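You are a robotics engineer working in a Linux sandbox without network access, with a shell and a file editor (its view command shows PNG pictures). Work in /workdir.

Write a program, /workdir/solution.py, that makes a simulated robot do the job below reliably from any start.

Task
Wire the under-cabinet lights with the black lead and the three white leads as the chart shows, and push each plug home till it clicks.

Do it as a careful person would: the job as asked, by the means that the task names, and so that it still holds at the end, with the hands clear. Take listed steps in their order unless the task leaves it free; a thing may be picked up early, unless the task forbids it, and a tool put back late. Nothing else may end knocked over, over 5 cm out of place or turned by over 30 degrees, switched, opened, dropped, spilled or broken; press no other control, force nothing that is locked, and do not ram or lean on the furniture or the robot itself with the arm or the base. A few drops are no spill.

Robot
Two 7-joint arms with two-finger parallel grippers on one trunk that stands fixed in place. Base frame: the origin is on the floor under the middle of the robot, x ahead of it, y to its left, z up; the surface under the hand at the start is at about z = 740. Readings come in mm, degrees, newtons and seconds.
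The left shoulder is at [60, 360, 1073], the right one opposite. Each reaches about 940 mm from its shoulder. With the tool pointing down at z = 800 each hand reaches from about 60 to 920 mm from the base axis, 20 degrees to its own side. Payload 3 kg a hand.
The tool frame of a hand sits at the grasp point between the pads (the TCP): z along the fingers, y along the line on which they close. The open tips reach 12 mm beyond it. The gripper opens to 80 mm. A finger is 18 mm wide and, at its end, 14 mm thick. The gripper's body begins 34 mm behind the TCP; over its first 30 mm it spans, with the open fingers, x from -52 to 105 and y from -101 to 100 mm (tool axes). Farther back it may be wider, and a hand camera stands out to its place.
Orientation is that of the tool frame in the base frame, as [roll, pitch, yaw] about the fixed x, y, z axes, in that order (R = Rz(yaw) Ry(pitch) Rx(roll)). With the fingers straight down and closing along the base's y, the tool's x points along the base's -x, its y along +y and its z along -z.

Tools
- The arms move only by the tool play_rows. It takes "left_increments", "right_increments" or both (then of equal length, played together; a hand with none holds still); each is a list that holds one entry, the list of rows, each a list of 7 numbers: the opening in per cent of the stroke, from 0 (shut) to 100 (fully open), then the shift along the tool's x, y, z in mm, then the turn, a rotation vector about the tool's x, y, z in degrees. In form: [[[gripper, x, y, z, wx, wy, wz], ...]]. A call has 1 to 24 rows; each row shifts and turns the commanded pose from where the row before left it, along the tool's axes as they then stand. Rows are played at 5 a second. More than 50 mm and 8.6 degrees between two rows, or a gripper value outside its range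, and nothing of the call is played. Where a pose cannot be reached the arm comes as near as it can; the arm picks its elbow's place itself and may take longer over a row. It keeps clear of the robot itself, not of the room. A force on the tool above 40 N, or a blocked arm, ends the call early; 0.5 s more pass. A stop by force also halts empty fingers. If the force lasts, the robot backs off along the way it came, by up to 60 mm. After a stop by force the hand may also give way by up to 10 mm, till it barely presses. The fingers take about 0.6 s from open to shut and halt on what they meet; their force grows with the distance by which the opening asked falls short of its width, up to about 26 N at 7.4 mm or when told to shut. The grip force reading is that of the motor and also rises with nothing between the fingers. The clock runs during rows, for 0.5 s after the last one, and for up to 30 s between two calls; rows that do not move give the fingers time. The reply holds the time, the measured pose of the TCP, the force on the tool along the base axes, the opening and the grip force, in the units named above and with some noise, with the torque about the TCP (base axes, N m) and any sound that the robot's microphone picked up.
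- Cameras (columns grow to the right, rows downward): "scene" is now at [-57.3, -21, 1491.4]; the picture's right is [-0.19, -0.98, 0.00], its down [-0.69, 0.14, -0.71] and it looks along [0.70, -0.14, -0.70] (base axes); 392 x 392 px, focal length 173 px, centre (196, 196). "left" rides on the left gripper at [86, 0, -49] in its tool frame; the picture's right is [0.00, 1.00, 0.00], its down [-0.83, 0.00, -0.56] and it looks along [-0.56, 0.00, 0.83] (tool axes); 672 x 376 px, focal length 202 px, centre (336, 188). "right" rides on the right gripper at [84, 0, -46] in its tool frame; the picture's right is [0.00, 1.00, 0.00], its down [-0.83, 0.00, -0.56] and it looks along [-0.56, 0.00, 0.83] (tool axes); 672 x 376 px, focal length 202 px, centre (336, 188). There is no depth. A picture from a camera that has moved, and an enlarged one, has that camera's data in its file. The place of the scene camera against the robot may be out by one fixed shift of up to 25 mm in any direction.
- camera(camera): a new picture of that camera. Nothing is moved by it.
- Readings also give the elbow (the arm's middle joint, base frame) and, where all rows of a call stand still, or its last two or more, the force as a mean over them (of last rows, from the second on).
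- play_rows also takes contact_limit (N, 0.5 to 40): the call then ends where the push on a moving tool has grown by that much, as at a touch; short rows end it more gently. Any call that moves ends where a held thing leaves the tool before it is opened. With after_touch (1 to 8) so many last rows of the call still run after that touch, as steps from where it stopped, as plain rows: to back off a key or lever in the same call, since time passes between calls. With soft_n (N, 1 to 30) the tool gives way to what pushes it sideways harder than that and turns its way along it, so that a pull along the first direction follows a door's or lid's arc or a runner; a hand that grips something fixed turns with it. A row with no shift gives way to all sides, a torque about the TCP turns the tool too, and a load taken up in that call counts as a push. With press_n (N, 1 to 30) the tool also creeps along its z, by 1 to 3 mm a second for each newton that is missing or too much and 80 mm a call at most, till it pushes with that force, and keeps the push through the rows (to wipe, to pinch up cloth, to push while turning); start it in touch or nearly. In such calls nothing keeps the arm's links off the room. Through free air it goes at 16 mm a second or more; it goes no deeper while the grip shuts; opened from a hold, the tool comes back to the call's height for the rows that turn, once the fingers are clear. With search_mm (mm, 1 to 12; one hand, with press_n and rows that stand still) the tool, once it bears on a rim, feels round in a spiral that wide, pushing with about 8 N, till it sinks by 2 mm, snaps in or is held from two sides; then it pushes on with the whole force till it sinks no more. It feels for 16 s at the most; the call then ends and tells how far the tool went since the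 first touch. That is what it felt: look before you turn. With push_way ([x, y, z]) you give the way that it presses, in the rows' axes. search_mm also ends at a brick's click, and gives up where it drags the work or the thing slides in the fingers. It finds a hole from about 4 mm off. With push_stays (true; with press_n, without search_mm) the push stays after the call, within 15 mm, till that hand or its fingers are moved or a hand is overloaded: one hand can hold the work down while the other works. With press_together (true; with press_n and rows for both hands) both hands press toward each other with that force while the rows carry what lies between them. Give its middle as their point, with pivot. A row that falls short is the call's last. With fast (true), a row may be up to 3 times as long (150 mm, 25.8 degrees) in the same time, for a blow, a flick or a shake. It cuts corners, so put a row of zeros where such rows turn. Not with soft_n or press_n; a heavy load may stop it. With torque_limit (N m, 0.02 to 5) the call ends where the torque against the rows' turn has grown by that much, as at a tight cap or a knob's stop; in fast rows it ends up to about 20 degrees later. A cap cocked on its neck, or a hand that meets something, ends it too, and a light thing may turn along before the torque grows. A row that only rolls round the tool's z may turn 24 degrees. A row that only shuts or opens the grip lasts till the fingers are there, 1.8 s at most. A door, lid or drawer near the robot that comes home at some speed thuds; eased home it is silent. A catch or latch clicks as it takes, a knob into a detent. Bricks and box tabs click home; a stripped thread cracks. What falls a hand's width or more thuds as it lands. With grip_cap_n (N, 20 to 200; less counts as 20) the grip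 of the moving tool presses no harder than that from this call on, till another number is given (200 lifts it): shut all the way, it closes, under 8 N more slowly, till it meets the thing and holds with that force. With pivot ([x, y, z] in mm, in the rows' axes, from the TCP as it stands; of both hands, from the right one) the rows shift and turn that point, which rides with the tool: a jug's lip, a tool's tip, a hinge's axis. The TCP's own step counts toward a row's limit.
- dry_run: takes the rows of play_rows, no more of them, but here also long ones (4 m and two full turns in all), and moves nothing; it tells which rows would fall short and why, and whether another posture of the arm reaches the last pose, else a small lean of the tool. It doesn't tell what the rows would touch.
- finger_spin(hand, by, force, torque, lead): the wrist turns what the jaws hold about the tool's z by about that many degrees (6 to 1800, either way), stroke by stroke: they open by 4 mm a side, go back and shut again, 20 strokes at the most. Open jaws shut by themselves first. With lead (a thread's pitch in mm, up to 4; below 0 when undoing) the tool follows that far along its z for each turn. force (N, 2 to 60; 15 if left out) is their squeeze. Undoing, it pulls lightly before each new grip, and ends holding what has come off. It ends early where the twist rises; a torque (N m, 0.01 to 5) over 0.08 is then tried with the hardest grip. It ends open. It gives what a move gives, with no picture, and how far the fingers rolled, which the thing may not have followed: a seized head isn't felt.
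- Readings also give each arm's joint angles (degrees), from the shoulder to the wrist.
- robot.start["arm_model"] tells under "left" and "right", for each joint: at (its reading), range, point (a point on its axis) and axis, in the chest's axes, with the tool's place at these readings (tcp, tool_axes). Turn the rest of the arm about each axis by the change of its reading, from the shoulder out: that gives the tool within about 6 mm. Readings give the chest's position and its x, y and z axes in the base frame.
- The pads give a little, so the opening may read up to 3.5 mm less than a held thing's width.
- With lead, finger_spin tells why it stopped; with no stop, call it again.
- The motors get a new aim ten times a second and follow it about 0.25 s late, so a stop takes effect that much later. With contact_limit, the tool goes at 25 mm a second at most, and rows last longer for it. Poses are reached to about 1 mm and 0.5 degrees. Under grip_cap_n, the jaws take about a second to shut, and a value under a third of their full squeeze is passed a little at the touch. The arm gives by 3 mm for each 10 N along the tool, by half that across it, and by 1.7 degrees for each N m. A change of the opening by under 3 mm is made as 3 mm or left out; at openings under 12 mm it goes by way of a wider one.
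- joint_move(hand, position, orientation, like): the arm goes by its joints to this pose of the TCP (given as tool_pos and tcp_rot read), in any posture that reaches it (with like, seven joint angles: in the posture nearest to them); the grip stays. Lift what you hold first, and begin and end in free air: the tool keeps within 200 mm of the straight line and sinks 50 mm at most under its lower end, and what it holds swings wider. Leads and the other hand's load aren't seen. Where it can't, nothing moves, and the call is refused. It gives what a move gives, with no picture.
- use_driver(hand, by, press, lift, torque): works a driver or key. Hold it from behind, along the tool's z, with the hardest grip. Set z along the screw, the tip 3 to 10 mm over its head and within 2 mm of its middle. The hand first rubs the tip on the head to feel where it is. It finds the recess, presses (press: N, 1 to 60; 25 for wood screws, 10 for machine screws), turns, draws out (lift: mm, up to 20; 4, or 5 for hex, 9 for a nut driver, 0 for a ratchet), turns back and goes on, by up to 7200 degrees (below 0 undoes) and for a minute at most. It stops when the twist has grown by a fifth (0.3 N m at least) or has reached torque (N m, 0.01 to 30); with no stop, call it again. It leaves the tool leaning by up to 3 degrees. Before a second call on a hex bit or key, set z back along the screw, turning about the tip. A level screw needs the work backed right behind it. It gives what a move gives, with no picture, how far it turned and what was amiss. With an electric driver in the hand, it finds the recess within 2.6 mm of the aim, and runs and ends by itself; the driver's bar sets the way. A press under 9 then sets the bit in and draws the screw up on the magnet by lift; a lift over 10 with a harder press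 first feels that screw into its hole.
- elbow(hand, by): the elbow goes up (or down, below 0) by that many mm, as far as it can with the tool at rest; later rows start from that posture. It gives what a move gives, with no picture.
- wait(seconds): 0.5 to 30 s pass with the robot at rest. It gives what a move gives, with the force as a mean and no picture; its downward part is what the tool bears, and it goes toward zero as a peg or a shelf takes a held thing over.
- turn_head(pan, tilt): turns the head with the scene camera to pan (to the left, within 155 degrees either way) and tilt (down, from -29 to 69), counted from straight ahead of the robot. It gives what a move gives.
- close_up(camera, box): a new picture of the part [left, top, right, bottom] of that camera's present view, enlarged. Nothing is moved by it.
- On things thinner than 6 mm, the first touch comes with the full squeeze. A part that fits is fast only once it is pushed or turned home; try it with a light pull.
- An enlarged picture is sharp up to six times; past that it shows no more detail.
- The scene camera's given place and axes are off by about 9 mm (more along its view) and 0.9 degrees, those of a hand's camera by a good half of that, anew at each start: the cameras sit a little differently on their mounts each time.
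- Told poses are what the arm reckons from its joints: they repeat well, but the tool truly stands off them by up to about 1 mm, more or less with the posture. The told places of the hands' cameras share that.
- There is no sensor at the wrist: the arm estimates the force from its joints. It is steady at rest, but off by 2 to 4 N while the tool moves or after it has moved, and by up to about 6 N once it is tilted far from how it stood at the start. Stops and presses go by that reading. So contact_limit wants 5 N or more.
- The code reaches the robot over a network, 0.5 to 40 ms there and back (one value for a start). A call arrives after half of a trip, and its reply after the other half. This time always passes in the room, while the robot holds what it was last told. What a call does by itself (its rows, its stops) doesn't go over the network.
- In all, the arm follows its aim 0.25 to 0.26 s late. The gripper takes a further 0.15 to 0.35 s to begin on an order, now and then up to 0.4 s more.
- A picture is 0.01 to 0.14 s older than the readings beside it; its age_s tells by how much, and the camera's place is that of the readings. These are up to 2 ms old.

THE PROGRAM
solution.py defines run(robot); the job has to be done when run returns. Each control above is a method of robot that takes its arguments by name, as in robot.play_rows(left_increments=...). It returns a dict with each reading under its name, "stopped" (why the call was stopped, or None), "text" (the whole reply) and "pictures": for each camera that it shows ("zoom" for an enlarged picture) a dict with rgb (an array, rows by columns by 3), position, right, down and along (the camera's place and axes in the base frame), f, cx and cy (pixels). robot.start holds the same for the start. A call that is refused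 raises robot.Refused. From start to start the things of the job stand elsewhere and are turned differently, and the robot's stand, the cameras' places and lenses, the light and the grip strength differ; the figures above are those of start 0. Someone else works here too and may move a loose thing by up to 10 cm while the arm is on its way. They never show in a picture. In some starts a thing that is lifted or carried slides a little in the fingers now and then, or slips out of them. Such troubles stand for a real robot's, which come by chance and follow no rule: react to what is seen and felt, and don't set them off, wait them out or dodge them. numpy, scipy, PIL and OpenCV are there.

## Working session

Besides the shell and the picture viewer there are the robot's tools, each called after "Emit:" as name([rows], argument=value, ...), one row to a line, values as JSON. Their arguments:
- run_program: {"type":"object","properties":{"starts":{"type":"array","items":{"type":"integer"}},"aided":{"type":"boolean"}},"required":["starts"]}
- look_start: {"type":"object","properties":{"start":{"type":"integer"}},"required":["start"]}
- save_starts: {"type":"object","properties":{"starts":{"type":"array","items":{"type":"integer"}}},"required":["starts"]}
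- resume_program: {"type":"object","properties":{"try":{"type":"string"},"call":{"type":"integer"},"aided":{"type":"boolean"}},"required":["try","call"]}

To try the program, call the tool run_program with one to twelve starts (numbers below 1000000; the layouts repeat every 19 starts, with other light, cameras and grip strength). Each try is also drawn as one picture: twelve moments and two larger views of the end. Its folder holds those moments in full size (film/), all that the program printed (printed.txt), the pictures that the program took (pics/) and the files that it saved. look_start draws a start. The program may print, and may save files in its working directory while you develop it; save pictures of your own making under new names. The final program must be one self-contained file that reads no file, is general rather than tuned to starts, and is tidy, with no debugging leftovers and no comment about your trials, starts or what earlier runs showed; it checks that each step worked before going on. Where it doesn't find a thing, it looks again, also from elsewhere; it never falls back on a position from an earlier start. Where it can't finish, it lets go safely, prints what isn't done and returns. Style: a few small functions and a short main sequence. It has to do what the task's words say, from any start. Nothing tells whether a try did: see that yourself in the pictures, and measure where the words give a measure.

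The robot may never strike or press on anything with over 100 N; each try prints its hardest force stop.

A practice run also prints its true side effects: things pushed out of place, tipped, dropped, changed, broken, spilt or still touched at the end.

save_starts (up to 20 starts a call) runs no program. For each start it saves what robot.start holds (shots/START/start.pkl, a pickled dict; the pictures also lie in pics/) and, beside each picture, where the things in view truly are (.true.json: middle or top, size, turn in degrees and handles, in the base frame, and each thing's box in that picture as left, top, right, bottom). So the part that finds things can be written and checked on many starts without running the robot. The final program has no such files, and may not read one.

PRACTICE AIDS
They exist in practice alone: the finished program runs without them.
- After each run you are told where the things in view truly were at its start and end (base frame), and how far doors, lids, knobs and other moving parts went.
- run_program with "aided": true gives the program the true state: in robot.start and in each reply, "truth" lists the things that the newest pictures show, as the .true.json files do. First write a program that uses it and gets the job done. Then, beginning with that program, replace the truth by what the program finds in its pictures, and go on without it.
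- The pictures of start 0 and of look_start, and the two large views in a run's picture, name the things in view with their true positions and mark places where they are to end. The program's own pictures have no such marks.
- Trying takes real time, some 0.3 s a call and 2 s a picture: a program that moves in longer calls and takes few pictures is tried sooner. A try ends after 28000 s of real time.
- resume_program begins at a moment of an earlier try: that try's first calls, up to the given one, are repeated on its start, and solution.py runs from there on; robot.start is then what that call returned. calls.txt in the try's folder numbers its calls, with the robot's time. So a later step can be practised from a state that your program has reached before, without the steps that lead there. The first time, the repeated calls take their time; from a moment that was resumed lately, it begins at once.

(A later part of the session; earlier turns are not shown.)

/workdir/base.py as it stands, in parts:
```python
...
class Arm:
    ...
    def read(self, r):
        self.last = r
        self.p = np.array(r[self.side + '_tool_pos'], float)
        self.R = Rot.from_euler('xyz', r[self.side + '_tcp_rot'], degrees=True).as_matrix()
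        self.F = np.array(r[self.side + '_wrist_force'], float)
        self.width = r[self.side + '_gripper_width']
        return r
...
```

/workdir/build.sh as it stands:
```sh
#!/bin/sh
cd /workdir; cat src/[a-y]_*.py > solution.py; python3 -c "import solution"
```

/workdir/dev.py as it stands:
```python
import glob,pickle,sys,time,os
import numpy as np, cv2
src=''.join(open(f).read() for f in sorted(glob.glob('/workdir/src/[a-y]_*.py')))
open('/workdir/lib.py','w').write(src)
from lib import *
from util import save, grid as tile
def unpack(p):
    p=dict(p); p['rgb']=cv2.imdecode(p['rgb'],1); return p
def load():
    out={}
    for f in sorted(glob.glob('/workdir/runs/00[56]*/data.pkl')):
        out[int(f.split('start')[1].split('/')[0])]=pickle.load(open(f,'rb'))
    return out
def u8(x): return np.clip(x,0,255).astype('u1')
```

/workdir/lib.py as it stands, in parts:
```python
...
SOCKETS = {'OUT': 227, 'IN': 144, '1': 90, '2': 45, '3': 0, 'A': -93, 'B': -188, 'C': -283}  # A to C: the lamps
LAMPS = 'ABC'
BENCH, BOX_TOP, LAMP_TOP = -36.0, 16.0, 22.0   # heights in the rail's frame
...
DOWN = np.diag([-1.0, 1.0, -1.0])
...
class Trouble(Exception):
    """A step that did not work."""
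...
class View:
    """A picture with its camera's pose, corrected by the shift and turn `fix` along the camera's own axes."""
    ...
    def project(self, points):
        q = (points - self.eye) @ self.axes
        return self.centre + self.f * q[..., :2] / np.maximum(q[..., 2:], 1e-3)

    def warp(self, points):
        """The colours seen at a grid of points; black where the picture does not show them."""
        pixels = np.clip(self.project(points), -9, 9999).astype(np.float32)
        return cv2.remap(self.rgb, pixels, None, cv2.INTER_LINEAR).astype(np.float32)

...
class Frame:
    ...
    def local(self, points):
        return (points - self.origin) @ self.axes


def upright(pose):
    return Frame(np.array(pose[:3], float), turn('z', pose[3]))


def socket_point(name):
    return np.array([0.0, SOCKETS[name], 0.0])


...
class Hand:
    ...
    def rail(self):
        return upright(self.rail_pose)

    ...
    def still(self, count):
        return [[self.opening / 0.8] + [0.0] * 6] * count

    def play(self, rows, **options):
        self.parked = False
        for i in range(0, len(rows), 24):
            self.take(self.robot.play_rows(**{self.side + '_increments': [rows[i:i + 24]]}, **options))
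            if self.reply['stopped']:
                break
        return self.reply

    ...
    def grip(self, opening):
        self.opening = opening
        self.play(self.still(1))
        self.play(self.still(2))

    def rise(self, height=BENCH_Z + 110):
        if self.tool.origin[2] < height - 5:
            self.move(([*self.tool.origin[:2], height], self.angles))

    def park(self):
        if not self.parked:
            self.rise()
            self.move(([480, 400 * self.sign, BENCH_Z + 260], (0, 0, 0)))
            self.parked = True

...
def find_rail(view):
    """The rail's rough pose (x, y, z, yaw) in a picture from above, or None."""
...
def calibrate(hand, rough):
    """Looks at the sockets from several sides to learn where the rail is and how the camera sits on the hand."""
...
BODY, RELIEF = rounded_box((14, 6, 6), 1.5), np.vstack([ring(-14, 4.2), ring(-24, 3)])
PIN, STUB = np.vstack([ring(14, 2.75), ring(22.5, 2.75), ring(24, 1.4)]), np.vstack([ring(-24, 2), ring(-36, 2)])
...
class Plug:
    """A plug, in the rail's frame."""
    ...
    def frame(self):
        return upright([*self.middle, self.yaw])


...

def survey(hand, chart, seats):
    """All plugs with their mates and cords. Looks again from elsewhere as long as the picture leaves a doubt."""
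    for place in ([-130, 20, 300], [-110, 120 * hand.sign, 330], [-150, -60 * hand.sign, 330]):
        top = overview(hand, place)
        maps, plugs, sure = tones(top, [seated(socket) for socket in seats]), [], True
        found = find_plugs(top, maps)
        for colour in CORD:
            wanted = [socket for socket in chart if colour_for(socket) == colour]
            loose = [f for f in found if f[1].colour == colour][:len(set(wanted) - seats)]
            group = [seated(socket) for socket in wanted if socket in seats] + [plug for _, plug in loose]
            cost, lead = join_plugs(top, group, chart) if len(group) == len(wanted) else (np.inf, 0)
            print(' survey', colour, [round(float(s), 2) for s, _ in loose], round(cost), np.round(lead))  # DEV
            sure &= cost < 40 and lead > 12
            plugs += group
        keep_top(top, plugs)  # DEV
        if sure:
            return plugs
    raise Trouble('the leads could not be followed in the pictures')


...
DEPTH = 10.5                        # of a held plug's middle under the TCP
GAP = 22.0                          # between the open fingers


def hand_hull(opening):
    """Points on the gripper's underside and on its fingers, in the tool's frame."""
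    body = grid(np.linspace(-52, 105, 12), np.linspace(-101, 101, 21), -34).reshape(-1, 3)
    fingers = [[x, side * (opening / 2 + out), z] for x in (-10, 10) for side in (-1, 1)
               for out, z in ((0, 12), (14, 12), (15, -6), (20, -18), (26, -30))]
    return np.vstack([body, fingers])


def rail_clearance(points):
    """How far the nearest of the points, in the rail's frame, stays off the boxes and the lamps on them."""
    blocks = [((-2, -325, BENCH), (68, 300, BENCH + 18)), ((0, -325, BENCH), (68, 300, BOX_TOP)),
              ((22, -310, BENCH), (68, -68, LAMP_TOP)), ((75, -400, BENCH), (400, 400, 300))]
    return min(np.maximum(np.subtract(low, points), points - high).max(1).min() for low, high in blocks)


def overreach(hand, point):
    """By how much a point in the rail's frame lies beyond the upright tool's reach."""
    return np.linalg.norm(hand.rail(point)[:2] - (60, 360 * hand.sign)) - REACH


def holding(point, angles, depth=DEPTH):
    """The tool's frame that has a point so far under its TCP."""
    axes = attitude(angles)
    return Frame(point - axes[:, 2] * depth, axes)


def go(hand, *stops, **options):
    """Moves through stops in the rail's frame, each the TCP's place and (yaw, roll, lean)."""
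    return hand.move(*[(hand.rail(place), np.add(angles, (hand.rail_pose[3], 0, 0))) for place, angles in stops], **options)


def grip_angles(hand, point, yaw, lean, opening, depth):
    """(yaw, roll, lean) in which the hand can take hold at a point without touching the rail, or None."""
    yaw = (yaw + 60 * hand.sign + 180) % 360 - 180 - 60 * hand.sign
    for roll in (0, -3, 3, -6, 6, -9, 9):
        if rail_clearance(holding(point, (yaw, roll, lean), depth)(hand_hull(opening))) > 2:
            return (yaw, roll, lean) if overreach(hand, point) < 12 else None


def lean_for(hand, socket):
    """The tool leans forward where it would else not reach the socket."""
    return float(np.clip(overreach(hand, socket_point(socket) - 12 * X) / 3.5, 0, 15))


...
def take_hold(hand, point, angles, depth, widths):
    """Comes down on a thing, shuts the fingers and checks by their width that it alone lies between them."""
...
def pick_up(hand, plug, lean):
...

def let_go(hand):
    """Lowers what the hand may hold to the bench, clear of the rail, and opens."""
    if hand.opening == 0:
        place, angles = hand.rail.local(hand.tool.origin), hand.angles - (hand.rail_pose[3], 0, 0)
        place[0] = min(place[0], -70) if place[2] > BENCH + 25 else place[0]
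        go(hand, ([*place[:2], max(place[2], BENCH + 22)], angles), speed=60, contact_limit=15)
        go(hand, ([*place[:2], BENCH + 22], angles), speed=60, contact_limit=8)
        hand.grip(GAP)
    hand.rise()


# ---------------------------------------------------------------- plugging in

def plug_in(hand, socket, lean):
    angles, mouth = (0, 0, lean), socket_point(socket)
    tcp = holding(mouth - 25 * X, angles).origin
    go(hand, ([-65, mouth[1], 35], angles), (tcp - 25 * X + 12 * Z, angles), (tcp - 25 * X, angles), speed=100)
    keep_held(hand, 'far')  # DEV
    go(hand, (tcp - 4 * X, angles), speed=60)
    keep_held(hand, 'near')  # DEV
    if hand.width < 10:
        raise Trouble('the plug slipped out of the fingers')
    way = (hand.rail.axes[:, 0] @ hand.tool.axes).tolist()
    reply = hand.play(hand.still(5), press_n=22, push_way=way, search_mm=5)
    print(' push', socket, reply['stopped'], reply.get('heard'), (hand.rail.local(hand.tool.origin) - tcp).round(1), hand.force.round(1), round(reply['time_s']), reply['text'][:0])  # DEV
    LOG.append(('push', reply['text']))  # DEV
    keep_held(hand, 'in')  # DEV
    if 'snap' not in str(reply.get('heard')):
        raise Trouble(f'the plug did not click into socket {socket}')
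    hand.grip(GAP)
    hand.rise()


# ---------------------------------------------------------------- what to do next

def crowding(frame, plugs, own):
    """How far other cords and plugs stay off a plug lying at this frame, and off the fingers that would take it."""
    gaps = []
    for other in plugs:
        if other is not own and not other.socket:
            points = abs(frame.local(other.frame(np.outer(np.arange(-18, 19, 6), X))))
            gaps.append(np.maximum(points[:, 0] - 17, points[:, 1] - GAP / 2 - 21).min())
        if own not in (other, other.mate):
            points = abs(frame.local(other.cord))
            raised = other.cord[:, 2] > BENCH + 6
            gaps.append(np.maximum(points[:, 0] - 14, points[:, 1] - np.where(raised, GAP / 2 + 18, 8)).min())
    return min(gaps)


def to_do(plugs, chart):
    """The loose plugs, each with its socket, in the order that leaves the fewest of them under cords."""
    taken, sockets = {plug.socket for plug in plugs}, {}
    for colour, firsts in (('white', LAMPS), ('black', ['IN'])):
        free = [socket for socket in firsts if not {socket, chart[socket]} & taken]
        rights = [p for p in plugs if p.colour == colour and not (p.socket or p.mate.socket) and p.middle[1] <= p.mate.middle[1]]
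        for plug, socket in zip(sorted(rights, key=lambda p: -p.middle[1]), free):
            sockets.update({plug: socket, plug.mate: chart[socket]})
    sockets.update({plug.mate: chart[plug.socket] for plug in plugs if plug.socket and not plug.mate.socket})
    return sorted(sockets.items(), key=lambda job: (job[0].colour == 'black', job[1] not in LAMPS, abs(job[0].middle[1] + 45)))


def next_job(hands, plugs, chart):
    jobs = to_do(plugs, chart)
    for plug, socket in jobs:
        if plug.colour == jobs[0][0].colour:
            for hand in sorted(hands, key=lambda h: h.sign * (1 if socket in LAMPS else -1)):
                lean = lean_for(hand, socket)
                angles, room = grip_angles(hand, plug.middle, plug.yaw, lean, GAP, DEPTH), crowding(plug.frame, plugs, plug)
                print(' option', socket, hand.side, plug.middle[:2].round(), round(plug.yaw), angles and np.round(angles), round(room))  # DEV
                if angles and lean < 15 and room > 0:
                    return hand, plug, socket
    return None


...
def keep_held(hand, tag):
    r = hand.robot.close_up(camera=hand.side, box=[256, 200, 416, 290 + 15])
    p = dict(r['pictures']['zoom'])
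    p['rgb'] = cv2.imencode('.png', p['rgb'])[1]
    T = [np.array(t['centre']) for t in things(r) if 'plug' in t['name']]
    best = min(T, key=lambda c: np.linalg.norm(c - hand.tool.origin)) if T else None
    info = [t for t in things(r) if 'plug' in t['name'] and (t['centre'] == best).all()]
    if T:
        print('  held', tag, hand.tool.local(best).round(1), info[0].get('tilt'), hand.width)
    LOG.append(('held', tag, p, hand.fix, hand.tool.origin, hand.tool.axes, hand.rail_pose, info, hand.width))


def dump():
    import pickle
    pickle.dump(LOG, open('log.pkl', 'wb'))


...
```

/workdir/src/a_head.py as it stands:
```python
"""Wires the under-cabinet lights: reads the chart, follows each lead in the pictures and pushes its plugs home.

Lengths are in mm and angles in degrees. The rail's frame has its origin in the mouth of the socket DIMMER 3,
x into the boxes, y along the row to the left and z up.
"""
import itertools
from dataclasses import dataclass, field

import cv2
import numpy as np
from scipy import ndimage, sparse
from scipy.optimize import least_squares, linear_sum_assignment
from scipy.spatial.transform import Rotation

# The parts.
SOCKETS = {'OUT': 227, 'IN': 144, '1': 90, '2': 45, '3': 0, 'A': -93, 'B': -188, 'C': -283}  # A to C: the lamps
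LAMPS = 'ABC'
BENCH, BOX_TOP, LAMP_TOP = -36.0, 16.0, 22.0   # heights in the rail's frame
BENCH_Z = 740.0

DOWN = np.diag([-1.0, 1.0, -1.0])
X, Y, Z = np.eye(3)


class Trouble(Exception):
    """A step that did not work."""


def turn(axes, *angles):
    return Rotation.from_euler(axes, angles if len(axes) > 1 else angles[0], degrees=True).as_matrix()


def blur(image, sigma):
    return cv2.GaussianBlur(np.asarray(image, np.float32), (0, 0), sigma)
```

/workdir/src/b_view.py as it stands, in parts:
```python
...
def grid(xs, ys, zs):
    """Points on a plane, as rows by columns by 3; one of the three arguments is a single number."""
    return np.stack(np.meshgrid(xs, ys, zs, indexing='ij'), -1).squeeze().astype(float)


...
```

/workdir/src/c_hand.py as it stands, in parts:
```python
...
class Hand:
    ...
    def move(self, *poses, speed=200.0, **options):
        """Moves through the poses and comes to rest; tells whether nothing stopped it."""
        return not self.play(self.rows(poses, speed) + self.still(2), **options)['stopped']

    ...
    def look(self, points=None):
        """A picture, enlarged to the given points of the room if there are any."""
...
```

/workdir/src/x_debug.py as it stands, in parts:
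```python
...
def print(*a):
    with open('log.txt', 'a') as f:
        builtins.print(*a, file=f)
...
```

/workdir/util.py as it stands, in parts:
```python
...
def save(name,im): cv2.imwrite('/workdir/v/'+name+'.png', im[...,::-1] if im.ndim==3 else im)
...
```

View /workdir/v/a.png

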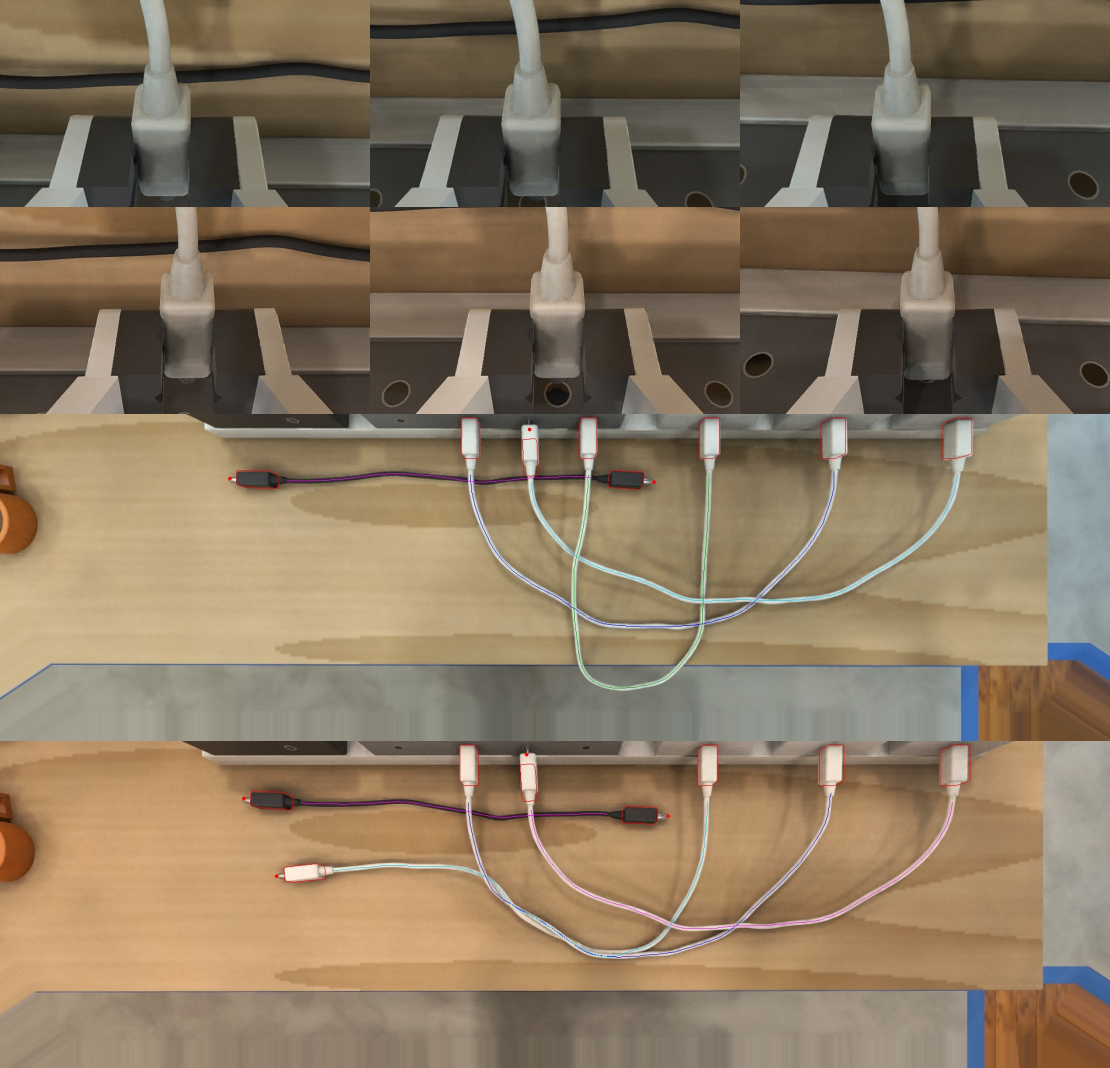

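```bash
cd /workdir; sed -n 135,141p runs/008_start1/calls.txt; sed -n 108,125p runs/008_start10/calls.txt | tr '\n' ';'; cat > solution.py <<'EOF'
import numpy as np
def run(robot):
    r=robot.wait(seconds=0.5)
    p0=np.array(r['left_tool_pos'])
    def step(dx):
        r=robot.play_rows(left_increments=[[[0,-dx,0,0,0,0,0]]+[[0]*7]*3])
        out.append(f"{(np.array(r['left_tool_pos'])-p0).round(1)} {np.round(r['left_tcp_rot'],1)} {np.round(r.get('left_mean force',[0]),1)} {r.get('heard')} {(r['stopped'] or '')[:30]}")
        return r
    out=[]
    step(6)
    for i in range(14):
        r=step(1.5)
        if r['stopped'] or r.get('heard'): break
    for i in range(3): step(-1.5)
    open('log.txt','w').write('\n'.join(out))
EOF
```

```text
135 225.6 s play_rows
136 227.9 s play_rows
137 227.9 s close_up
138 229.2 s play_rows
139 229.2 s close_up
140 239.1 s play_rows
141 239.1 s close_up
108 169.3 s play_rows;109 170.2 s play_rows;110 171.9 s play_rows;111 175.4 s play_rows;112 175.5 s close_up;113 176.8 s play_rows;114 176.8 s close_up;115 194.4 s play_rows;116 194.4 s close_up;117 195.4 s play_rows;118 196.5 s play_rows;119 197.6 s play_rows;120 198.6 s play_rows;121 199.9 s play_rows;122 201.8 s play_rows;123 201.8 s close_up;124 201.8 s close_up;125 201.9 s close_up;
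```

Emit:
resume_program(try="runs/008_start1", call=138)

```text
start 1: the program ran to its end; ended at 246 s after 13 calls; force stops 0; side effects: ul plug1a is still touched; picture: runs/009_start1/film.png
truly, at the start (base frame, mm): black lead middle [710.0, 89.0, 743.0]; black plug middle [707.0, 245.0, 746.0], turned 60.0 degrees; black plug middle [707.0, -66.0, 746.0], turned 82.0 degrees; white lead middle [585.0, -55.0, 743.0]; white plug middle [574.0, 181.0, 746.0], turned 64.0 degrees; white plug middle [596.0, -290.0, 746.0], turned 103.0 degrees; white lead middle [646.0, 74.0, 743.0]; white plug middle [660.0, 308.0, 746.0], turned 60.0 degrees; white plug middle [657.0, -161.0, 746.0], turned 82.0 degrees; white lead middle [693.0, -22.0, 743.0]; white plug middle [674.0, 212.0, 746.0], turned 74.0 degrees; white plug middle [693.0, -257.0, 746.0], turned 137.0 degrees; toe kick clip middle [681.0, 467.0, 755.0], turned -80.0 degrees
truly, at the end (base frame, mm): black lead middle [710.0, 89.0, 743.0]; black plug middle [707.0, 245.0, 746.0], turned 81.0 degrees; black plug middle [707.0, -66.0, 746.0], turned 86.0 degrees; white lead middle [641.0, -151.0, 758.0]; white plug middle [730.0, 13.0, 777.0], turned -174.0 degrees; white plug middle [730.0, -315.0, 776.0], turned 66.0 degrees; white lead middle [636.0, 41.0, 749.0]; white plug middle [656.0, 269.0, 746.0], turned -3.0 degrees; white plug middle [730.0, -125.0, 777.0], turned 55.0 degrees; white lead middle [642.0, -52.0, 751.0]; white plug middle [674.0, 174.0, 746.0], turned -5.0 degrees; white plug middle [730.0, -220.0, 777.0], turned -30.0 degrees; wiring chart middle [980.0, -7.0, 873.0], turned -96.0 degrees
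```

```bash
cd /workdir; cat runs/009*/log.txt
```

```text
[ 6.  -0.2  0.2] [-1.797e+02 -1.000e-01  1.799e+02] [-0.6 -1.8 -0.3] None 
[ 7.3 -0.3  0.2] [-179.7   -0.2  179.9] [-3.5 -1.9  0.7] None 
[ 7.7 -0.4  0.1] [-179.7   -0.2  179.9] [-5.1 -1.5  1.6] None 
[ 8.5 -0.4  0.1] [-179.8   -0.3  179.9] [-7.9 -0.7  2.6] None 
[ 9.7 -0.4  0.1] [-179.8   -0.4  179.9] [-10.3   0.3   2.6] None 
[10.  -0.4  0.1] [-179.8   -0.4  179.9] [-12.7   1.    2.9] None 
[10.6 -0.5  0.1] [-179.8   -0.5 -180. ] [-15.3   1.8   3.4] None 
[11.1 -0.5  0.3] [-179.9   -0.6  180. ] [-18.5   2.8   4.3] None 
[14.  -0.5  0.3] [-179.8   -0.5  180. ] [-15.5   2.6   3.6] snap 
[14.  -0.4  0.2] [-179.8   -0.4  179.9] [-11.    0.8   2.4] None 
[14.  -0.3  0.1] [-179.7   -0.2  179.9] [-3.8 -1.6  0.4] None 
[13.9 -0.3  0.1] [-1.797e+02 -1.000e-01  1.798e+02] [-0.4 -2.7 -0.6] None 
```

```bash
cd /workdir
rm -f v/a.png; python3 - <<'EOF'
from dev import *
ims=[]
for s,k in ((0,0),(10,9)):
    L=pickle.load(open(f'runs/008_start{s}/log.pkl','rb'))
    h=[l for l in L if l[0]=='held'][k]
    v=View(unpack(h[2]),h[3]); tool=Frame(h[4],h[5])
    d=tool.local(np.array(h[7][0]['centre'])); print(d, v.f, tool.local(v.eye))
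    fr=Frame(tool([d[0],0,d[2]]),tool.axes@DOWN)
    c=v.project(fr.origin).astype(int); z=2
    im=cv2.resize(v.rgb,None,fx=z,fy=z,interpolation=cv2.INTER_CUBIC); im=u8(im*1.4); o=im.copy()
    for part in (BODY,RELIEF,PIN,STUB):
        cv2.polylines(o,[cv2.convexHull(((v.project(fr(part))+.5)*z-.5).round().astype('i4'))],True,(255,0,0),1)
    ims+=[x[60:,c[0]*z-140:c[0]*z+140] for x in (im,o)]
save('a',np.hstack(ims))
EOF
```

```text
(no output)
```

View /workdir/v/a.png

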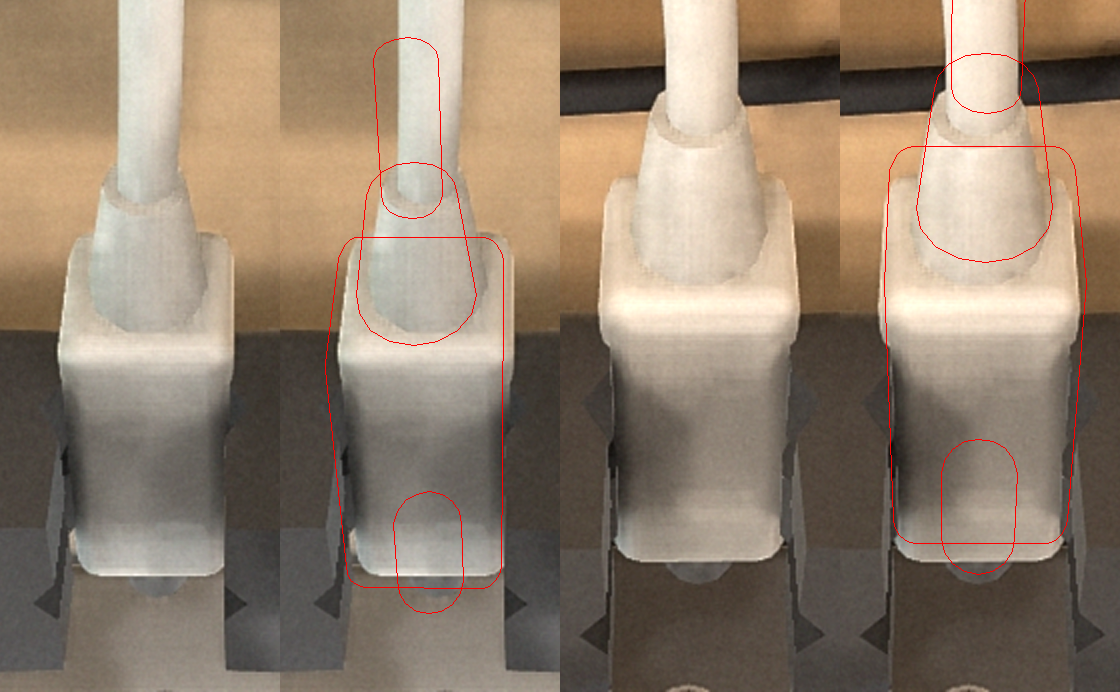

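```bash
cd /workdir; cat > solution.py <<'EOF'
EOF
cat src/a_head.py src/b_view.py src/c_hand.py > solution.py; cat >> solution.py <<'EOF'
def run(robot):
    import pickle
    L,R=Hand(robot,'left'),Hand(robot,'right')
    out=[]
    R.opening=22
    L.move(([560,190,1000],(-90,0,56)))
    for yaw in (0,90,180):
        R.move(([560,-150,1060],(yaw,0,0)))
        v=L.look(R.tool(grid([-130,130],[-130,130],[-130,20]).reshape(-1,3))*[1,0,1]+[0,-150,0])
        out.append((v.picture,R.tool.origin,R.tool.axes))
    pickle.dump(out,open('hand.pkl','wb'))
EOF
```

```text
(no output)
```

Emit:
run_program(starts=[0], aided=true)

```text
start 0: the program ran to its end; ended at 12 s after 7 calls; force stops 0; side effects: none; picture: runs/010_start0/film.png
truly, at the start (base frame, mm): black lead middle [689.0, 110.0, 743.0]; black plug middle [688.0, 266.0, 746.0], turned 23.0 degrees; black plug middle [691.0, -46.0, 746.0], turned 93.0 degrees; white lead middle [659.0, -82.0, 744.0]; white plug middle [680.0, 151.0, 746.0], turned 140.0 degrees; white plug middle [669.0, -311.0, 746.0], turned -164.0 degrees; white lead middle [676.0, -139.0, 743.0]; white plug middle [623.0, 91.0, 746.0], turned -75.0 degrees; white plug middle [725.0, -369.0, 746.0], turned 79.0 degrees; white lead middle [620.0, 3.0, 743.0]; white plug middle [647.0, 237.0, 746.0], turned -99.0 degrees; white plug middle [592.0, -231.0, 746.0], turned 84.0 degrees; toe kick clip middle [681.0, 467.0, 755.0], turned -80.0 degrees; leveling foot middle [623.0, 552.0, 759.0], turned -90.0 degrees; leveling foot middle [708.0, 552.0, 759.0], turned -90.0 degrees
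truly, at the end (base frame, mm): black lead middle [689.0, 110.0, 743.0]; black plug middle [688.0, 266.0, 746.0], turned 23.0 degrees; black plug middle [691.0, -46.0, 746.0], turned 93.0 degrees; white lead middle [659.0, -82.0, 744.0]; white plug middle [680.0, 151.0, 746.0], turned 140.0 degrees; white plug middle [669.0, -311.0, 746.0], turned -164.0 degrees; white lead middle [676.0, -139.0, 743.0]; white plug middle [623.0, 91.0, 746.0], turned -75.0 degrees; white plug middle [725.0, -369.0, 746.0], turned 79.0 degrees; white lead middle [620.0, 3.0, 743.0]; white plug middle [647.0, 237.0, 746.0], turned -99.0 degrees; white plug middle [592.0, -231.0, 746.0], turned 84.0 degrees; toe kick clip middle [681.0, 467.0, 755.0], turned -80.0 degrees; leveling foot middle [623.0, 552.0, 759.0], turned -90.0 degrees; toe kick clip middle [806.0, 462.0, 755.0], turned -105.0 degrees
```

```bash
cd /workdir; rm -f v/a.png; python3 - <<'EOF'
from dev import *
out=pickle.load(open(glob.glob('runs/010*/hand.pkl')[0],'rb'))
ims=[]
for p,o,a in out[:2]:
    v=View(p,np.array([0,-1,3.5,-.13,.35,.1])); print(v.eye.round(),o.round())
    pts=grid(o[0]+np.arange(140,-140,-.5),o[1],o[2]+np.arange(150,-30,-.5)).transpose(1,0,2)
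    im=u8(v.warp(pts)).copy()
    for z in range(-20,150,20):
        cv2.line(im,(0,(150-z)*2),(560,(150-z)*2),(255,0,0),1) if z in(0,40,60) else None; cv2.putText(im,str(z),(0,(150-z)*2),0,.4,(255,255,0))
    for x in range(-120,140,20):
        cv2.line(im,((140-x)*2,340),((140-x)*2,360),(255,0,0),1); cv2.putText(im,str(x),((140-x)*2-10,335),0,.35,(255,255,0))
    ims.append(im)
save('a',np.hstack(ims))
EOF
```

```text
(no output)
```

View /workdir/v/a.png

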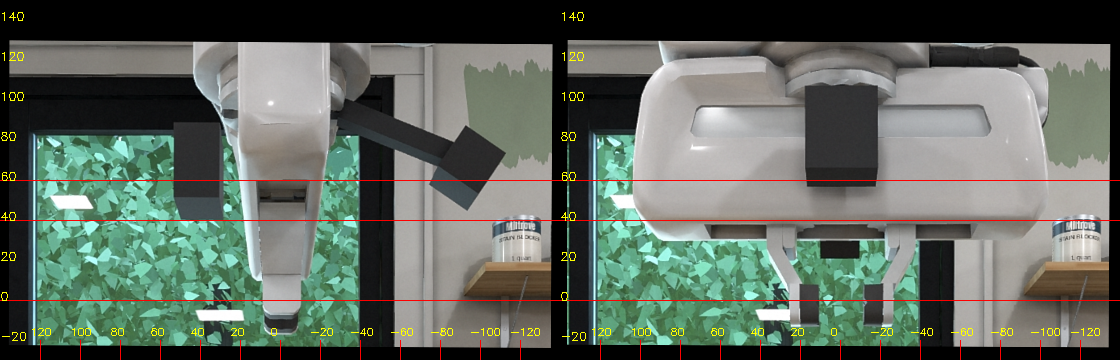

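```bash
cd /workdir
python3 - <<'EOF'
s=open('/workdir/src/e_leads.py').read()
s=s.replace('''def survey(hand, chart, seats):
    """All plugs with their mates and cords. Looks again from elsewhere as long as the picture leaves a doubt."""''','''def free_room(top, maps):
    """A function that tells how far points lie from the bench's edges and from anything thicker than a cord."""
    taken = cv2.morphologyEx((~maps['bare']).astype(np.uint8), cv2.MORPH_OPEN, np.ones((19, 19)))
    room = ndimage.distance_transform_edt(np.pad(taken[1:-1, 1:-1] == 0, 1)) / 2
    return lambda points: ndimage.map_coordinates(room, top.project(points).T[::-1], order=0)


def survey(hand, chart, seats):
    """All plugs with their mates and cords, and the free room. Looks again from elsewhere while there is a doubt."""''')
s=s.replace("            return plugs\n    raise","            return plugs, free_room(top, maps)\n    raise")
open('/workdir/src/e_leads.py','w').write(s)

s=open('/workdir/src/f_work.py').read()
a=s.index('def hand_hull'); b=s.index('def overreach')
s=s[:a]+'''def hand_hull(opening):
    """Points on the gripper's underside, its camera and its fingers, in the tool's frame."""
    parts = [grid([-22, 0, 22], np.linspace(-101, 101, 41), -34), grid([-52, -30], [-20, 20], -42), grid([70, 112], [-18, 18], -45)]
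    parts += [grid([-10, 10], [-opening / 2 - out, opening / 2 + out], z) for out, z in ((13, 12), (14, -6), (23, -22), (23, -30))]
    return np.vstack([part.reshape(-1, 3) for part in parts])


def rail_clearance(points):
    """How far the nearest of the points, in the rail's frame, stays off the boxes, the lamps and the chart."""
    blocks = [((-2, -325, BENCH), (68, 300, BENCH + 18)), ((0, -320, BENCH), (68, 300, BOX_TOP)), ((80, -400, BENCH), (400, 400, 300))]
    blocks += [((23, SOCKETS[name] - 23, 0), (68, SOCKETS[name] + 23, LAMP_TOP)) for name in LAMPS]
    low, high = np.array(blocks).transpose(1, 0, 2)[:, :, None]
    return np.maximum(low - points, points - high).max(2).min()


'''+s[b:]
s=s.replace("for roll in (0, -3, 3, -6, 6, -9, 9):","for roll in (0, -2, 2, -4, 4, -6, 6, -8, 8, -10, 10):")
s=s.replace("GAP = 22.0                          # between the open fingers","GAP, CORD_GAP = 22.0, 14.0          # between the fingers, open for a plug and for a cord")
a=s.index('def let_go')
s=s[:a]+'''def let_go(hand):
    """Lowers what the hand may hold to the bench, clear of the rail, and opens."""
    if hand.opening == 0:
        place, angles = hand.rail.local(hand.tool.origin), hand.angles - (hand.rail_pose[3], 0, 0)
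        if place[2] > BENCH + 25:
            place[0] = min(place[0], -80)
            go(hand, (place, angles), speed=40)
            go(hand, ([*place[:2], BENCH + 22], angles), speed=25, contact_limit=8)
        hand.grip(GAP)
    hand.rise()


def draw(hand, point, angles, goal):
    """Takes a cord at a point and draws it over the bench to the goal."""
    hand.opening = CORD_GAP
    hand.rise()
    go(hand, ([*point[:2], 75], angles))
    take_hold(hand, np.r_[point[:2], BENCH + 1], angles, 12 + abs(angles[1]) * 0.35, (0.5, 5.5))
    level = (angles[0], 0, 0)
    go(hand, ([*point[:2], BENCH + 28], angles), speed=50)
    go(hand, ([*goal[:2], BENCH + 28], level), ([*goal[:2], BENCH + 18], level), speed=25, contact_limit=12)
    print(' drawn', hand.reply['stopped'], hand.width)  # DEV
    hand.grip(CORD_GAP)
    hand.rise()


# ---------------------------------------------------------------- plugging in

def clicked(reply):
    return 'snap' in str(reply.get('heard'))


def push_home(hand, touch):
    """Pushes the held plug in step by step till it clicks. `touch` is the TCP's place with the pin's tip at the mouth."""
    way = hand.rail.axes[:, 0] @ hand.tool.axes
    sent = hand.rail.local(hand.tool.origin)[0] - touch[0]
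    for step in [max(3 - sent, 1)] + [2.5] * 9:
        reply = hand.play([[0, *way * step / 3, 0, 0, 0]] * 3 + hand.still(2))
        sent += step
        depth, force = hand.rail.local(hand.tool.origin)[0] - touch[0], -hand.force @ hand.rail.axes[:, 0]
        print('   step', round(sent, 1), round(depth, 1), hand.force.round(1), reply.get('heard'), reply['stopped'])  # DEV
        if clicked(reply) or reply['stopped'] or force > (33 if depth > 2 else 12) or depth > 14:
            break
    if not reply['stopped']:
        hand.play([[0, *way * (depth - sent) / 2, 0, 0, 0]] * 2 + hand.still(2))
    return clicked(reply)


def feel_for_mouth(hand):
    way = hand.rail.axes[:, 0] @ hand.tool.axes
    reply = hand.play(hand.still(5), press_n=12, push_way=way.tolist(), search_mm=5)
    print('   search', reply['stopped'], reply.get('heard'))  # DEV
    return clicked(reply)


def plug_in(hand, socket, lean):
    angles, mouth = (0, 0, lean), socket_point(socket)
    touch = holding(mouth - 25 * X, angles).origin
    go(hand, ([-80, mouth[1], 35], angles), speed=100)
    for attempt in range(3):
        go(hand, (touch - 70 * X, angles), speed=80)
        keep_held(hand, 'far')  # DEV
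        if hand.width < 10:
            raise Trouble('the plug slipped out of the fingers')
        go(hand, (touch - 6 * X, angles), speed=80)
        go(hand, (touch - 4 * X, angles), speed=80)
        keep_held(hand, 'near')  # DEV
        print(' push', socket, attempt, round(hand.reply['time_s']))  # DEV
        if (attempt and feel_for_mouth(hand)) or push_home(hand, touch):
            keep_held(hand, 'in')  # DEV
            hand.grip(GAP)
            hand.rise()
            return
    raise Trouble(f'the plug did not click into socket {socket}')


'''
open('/workdir/src/f_work.py','w').write(s)

s=open('/workdir/src/g_plan.py').read()
a=s.index('def crowding'); b=s.index('def to_do')
s=s[:a]+'''def crowding(frame, plugs, own, opening=GAP):
    """How far other plugs and cords stay off a thing at this frame and off the fingers that would take it.

    The fingers that take a plug pass over a cord that lies flat beside it.
    """
    gaps, span = [], opening / 2 + 14
    for other in plugs:
        if other is not own:
            points = abs(frame.local(other.frame(np.outer(np.arange(-18, 19, 6), X))))
            gaps.append(np.maximum(points[:, 0] - 17, points[:, 1] - span - 6).min())
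        if own not in (other, other.mate):
            points, flat = abs(frame.local(other.cord)), (other.cord[:, 2] < BENCH + 6) & (opening == GAP)
            gaps.append(np.maximum(points[:, 0] - 13, points[:, 1] - np.where(flat, 8, span + 3)).min())
    return min(gaps)


'''+s[b:]
a=s.index('def next_job')
s=s[:a]+'''def hand_for(hands, plug, socket):
    """The hand that can take a plug where it lies and bring it to its socket, or None."""
    for hand in sorted(hands, key=lambda h: -h.sign * (plug.middle[1] + SOCKETS[socket] + 20)):
        if lean_for(hand, socket) < 15 and grip_angles(hand, plug.middle, plug.yaw, lean_for(hand, socket), GAP, DEPTH):
            return hand


def trailed(chain, goals):
    """Where the points of a cord go when its first one is drawn straight to each of the goals."""
    links = np.linalg.norm(np.diff(chain, axis=0), axis=1)
    chains = np.repeat(chain[None], len(goals), axis=0)
    for _ in range(25):
        chains[:, :4] += (goals - chain[0])[:, None] / 25
        for k in range(4, len(chain)):
            link = chains[:, k] - chains[:, k - 1]
            chains[:, k] = chains[:, k - 1] + link * np.minimum(1, links[k - 1] / np.linalg.norm(link, axis=1, keepdims=True))
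    return chains


def heading(way):
    return np.degrees(np.arctan2(way[1], way[0]))


def cord_grips(hands, plug, plugs):
    """Places along a plug's cord where a hand can take it: each an index into the cord, the hand and its angles."""
    last = -99
    for i in range(3, len(plug.cord) - 3):
        point, yaw = plug.cord[i], heading(plug.cord[i - 3] - plug.cord[i + 3])
        if i >= last + 8 and point[2] < BENCH + 6 and crowding(upright([*point, yaw]), plugs, plug, CORD_GAP) > 3:
            for hand, flip in itertools.product(sorted(hands, key=lambda h: -h.sign * (point[1] + 10)), (0, 180)):
                angles = grip_angles(hand, np.r_[point[:2], BENCH + 1], yaw + flip, 0, CORD_GAP, 12)
                if angles:
                    yield i, hand, angles
                    last = i
                    break


def plan_draw(hands, plug, socket, plugs, room):
    """The best way to draw a plug to where it can be taken: the hand, its grip on the cord, its angles and the goal."""
    best = (-np.inf, None)
    for i, hand, angles in cord_grips(hands, plug, plugs):
        chain = np.vstack([plug.cord[i:0:-3], plug.frame([[-24, 0, 0], [0, 0, 0]])]) * [1, 1, 0] + (BENCH + 6) * Z
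        goals = grid(np.arange(-170, -55, 15), chain[0, 1] + np.arange(-200, 201, 20), BENCH + 6).reshape(-1, 3)
        slack = (len(plug.cord) - i) * 4 - np.linalg.norm(goals - plug.mate.frame(-60 * X), axis=1)
        goals = goals[(room(goals) > 28) & ((slack > 60) | (plug.mate.socket is None))]
        for goal, after in zip(goals, trailed(chain, goals)):
            moved = Plug(plug.colour, after[-1], heading(after[-1] - after[-2]))
            merit = (min(crowding(moved.frame, plugs, plug), room(after[-1:])[0] - 15, 25) + min(-moved.middle[0], 100) / 4
                     - np.linalg.norm(goal - chain[0]) / 25 - i / 6)
            if merit > best[0] and overreach(hand, goal) < 0 and hand_for(hands, moved, socket):
                best = (merit, (hand, plug.cord[i], angles, goal))
                note = (i, moved.middle.round(), round(moved.yaw), round(merit))  # DEV
    print(' draw', socket, best[1] and (best[1][0].side, best[1][1].round(), np.round(best[1][2]), best[1][3].round(), note))  # DEV
    return best[1]


def advance(hands, plugs, room, chart, seats):
    """Plugs in the next plug that can be taken, or else draws one out to where it can."""
    jobs = to_do(plugs, chart)
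    jobs = [(plug, socket) for plug, socket in jobs if plug.colour == jobs[0][0].colour]
    for plug, socket in jobs:
        hand = hand_for(hands, plug, socket)
        print(' option', socket, hand and hand.side, plug.middle[:2].round(), round(plug.yaw), round(crowding(plug.frame, plugs, plug)))  # DEV
        if hand and crowding(plug.frame, plugs, plug) > 0:
            engage(hand, hands)
            pick_up(hand, plug, lean_for(hand, socket))
            plug_in(hand, socket, lean_for(hand, socket))
            return seats.add(socket)
    for plug, socket in jobs:
        plan = plan_draw(hands, plug, socket, plugs, room)
        if plan:
            engage(plan[0], hands)
            return draw(*plan)
    raise Trouble('no plug can be reached')


def engage(hand, hands):
    """Gets the other hand out of this one's way."""
    for other in hands:
        if other is not hand:
            other.park()


'''
open('/workdir/src/g_plan.py','w').write(s)
s=open('/workdir/src/x_debug.py').read()
s=s.replace("box=[256, 200, 416, 290 + 15]","box=[256, 205, 416, 305]")
open('/workdir/src/x_debug.py','w').write(s)
EOF
cat > src/y_main.py <<'EOF'
def run(robot):
    hands = [Hand(robot, 'left'), Hand(robot, 'right')]
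    chart = {'OUT': 'IN', '1': 'B', '2': 'C', '3': 'A'}
    chart.update({b: a for a, b in chart.items()})
    seats = set()
    try:
        hands[1].park()
        hands[0].move(([640, 0, 1030], (0, 0, -10)))
        calibrate(hands[0], find_rail(hands[0].look()))
        hands[0].park()
        calibrate(hands[1], hands[0].rail_pose)
        for _ in range(16):
            hand = min(hands, key=lambda h: h.parked)
            plugs, room = survey(hand, chart, seats)
            if len(seats) == 8:
                break
            try:
                advance(hands, plugs, room, chart, seats)
            except Trouble as trouble:
                print('TROUBLE', trouble)
                let_go(min(hands, key=lambda h: h.parked))
                if 'reached' in str(trouble): break
    except Trouble as trouble:
        print('GIVE UP', trouble)
    finally:
        dump()
    for hand in hands:
        hand.park()
    builtins.print('seats', ''.join(sorted(seats)))
EOF
./build.sh; cat > t3.py <<'EOF'
# offline: replay a saved overview through the planner
from dev import *
import lib
lib.print=builtins.print
class H:
    def __init__(s,side,pose): s.side=side; s.sign=1 if side=='left' else -1; s.rail_pose=np.array(pose); s.rail=upright(pose)
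def tops(run):
    L=pickle.load(open(f'runs/{run}/log.pkl','rb'))
    out=[]
    for l in L:
        if l[0].startswith('top'):
            p=dict(l[1]); p['rgb']=cv2.imdecode(p['rgb'],1).astype('f4'); p['shown']=np.unpackbits(p['shown'])[:p['rgb'].shape[0]*p['rgb'].shape[1]].reshape(p['rgb'].shape[:2])>0
            out.append((l[0],View(p),set(l[2])))
    pose=[l[6] for l in L if l[0]=='held']
    return out,(pose[0] if pose else [745,-32,776,0])
chart = {'OUT': 'IN', '1': 'B', '2': 'C', '3': 'A'}
chart.update({b: a for a, b in chart.items()})
if __name__=='__main__':
    T,pose=tops(sys.argv[1]); name,top,seats=T[int(sys.argv[2])]
    lib.overview=lambda *a:top; lib.keep_top=lambda *a:None
    hands=[H('left',pose),H('right',pose)]
    t=time.time(); plugs,room=survey(hands[0],chart,seats); t1=time.time()
    for plug,socket in to_do(plugs,chart):
        h=hand_for(hands,plug,socket)
        builtins.print(socket,plug.middle.round(),round(plug.yaw),h and h.side,h and grip_angles(h,plug.middle,plug.yaw,lean_for(h,socket),GAP,DEPTH),round(crowding(plug.frame,plugs,plug)))
        plan_draw(hands,plug,socket,plugs,room)
    builtins.print(t1-t,time.time()-t1)
EOF
python3 t3.py 008_start0 -1
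```

```text
 survey white [0.88, 0.85] 6 329.0
 survey black [0.76, 0.76] 1 inf
C [ -17. -340.  -30.] -74 None None 123
 draw C ('right', array([ -44., -255.,  -34.]), array([-71.,  10.,   0.]), array([-155., -195.,  -30.]), (17, array([ -97., -255.,  -30.]), -30, 41))
1 [-61. 173. -30.] 80 left (np.float64(80.0), -4, 0.0) 0
 draw 1 ('right', array([-141.,  -86.,  -34.]), array([74.,  0.,  0.]), array([-155., -186.,  -30.]), (63, array([-79.,  76., -30.]), 78, 14))
IN [-52. -13. -30.] -88 left (np.float64(-88.0), 4, 0.0) -5
 draw IN ('left', array([-53., 213., -34.]), array([-83.,   8.,   0.]), array([-95., 293., -30.]), (50, array([-56.,  73., -30.]), -87, 12))
OUT [-57. 298. -30.] 90 left (np.float64(90.0), -4, 0.0) 90
 draw OUT ('left', array([-57., 261., -31.]), array([91., -8.,  0.]), array([-110.,  261.,  -30.]), (3, array([-110.,  298.,  -30.]), 90, 47))
9.503492832183838 0.48316407203674316
```

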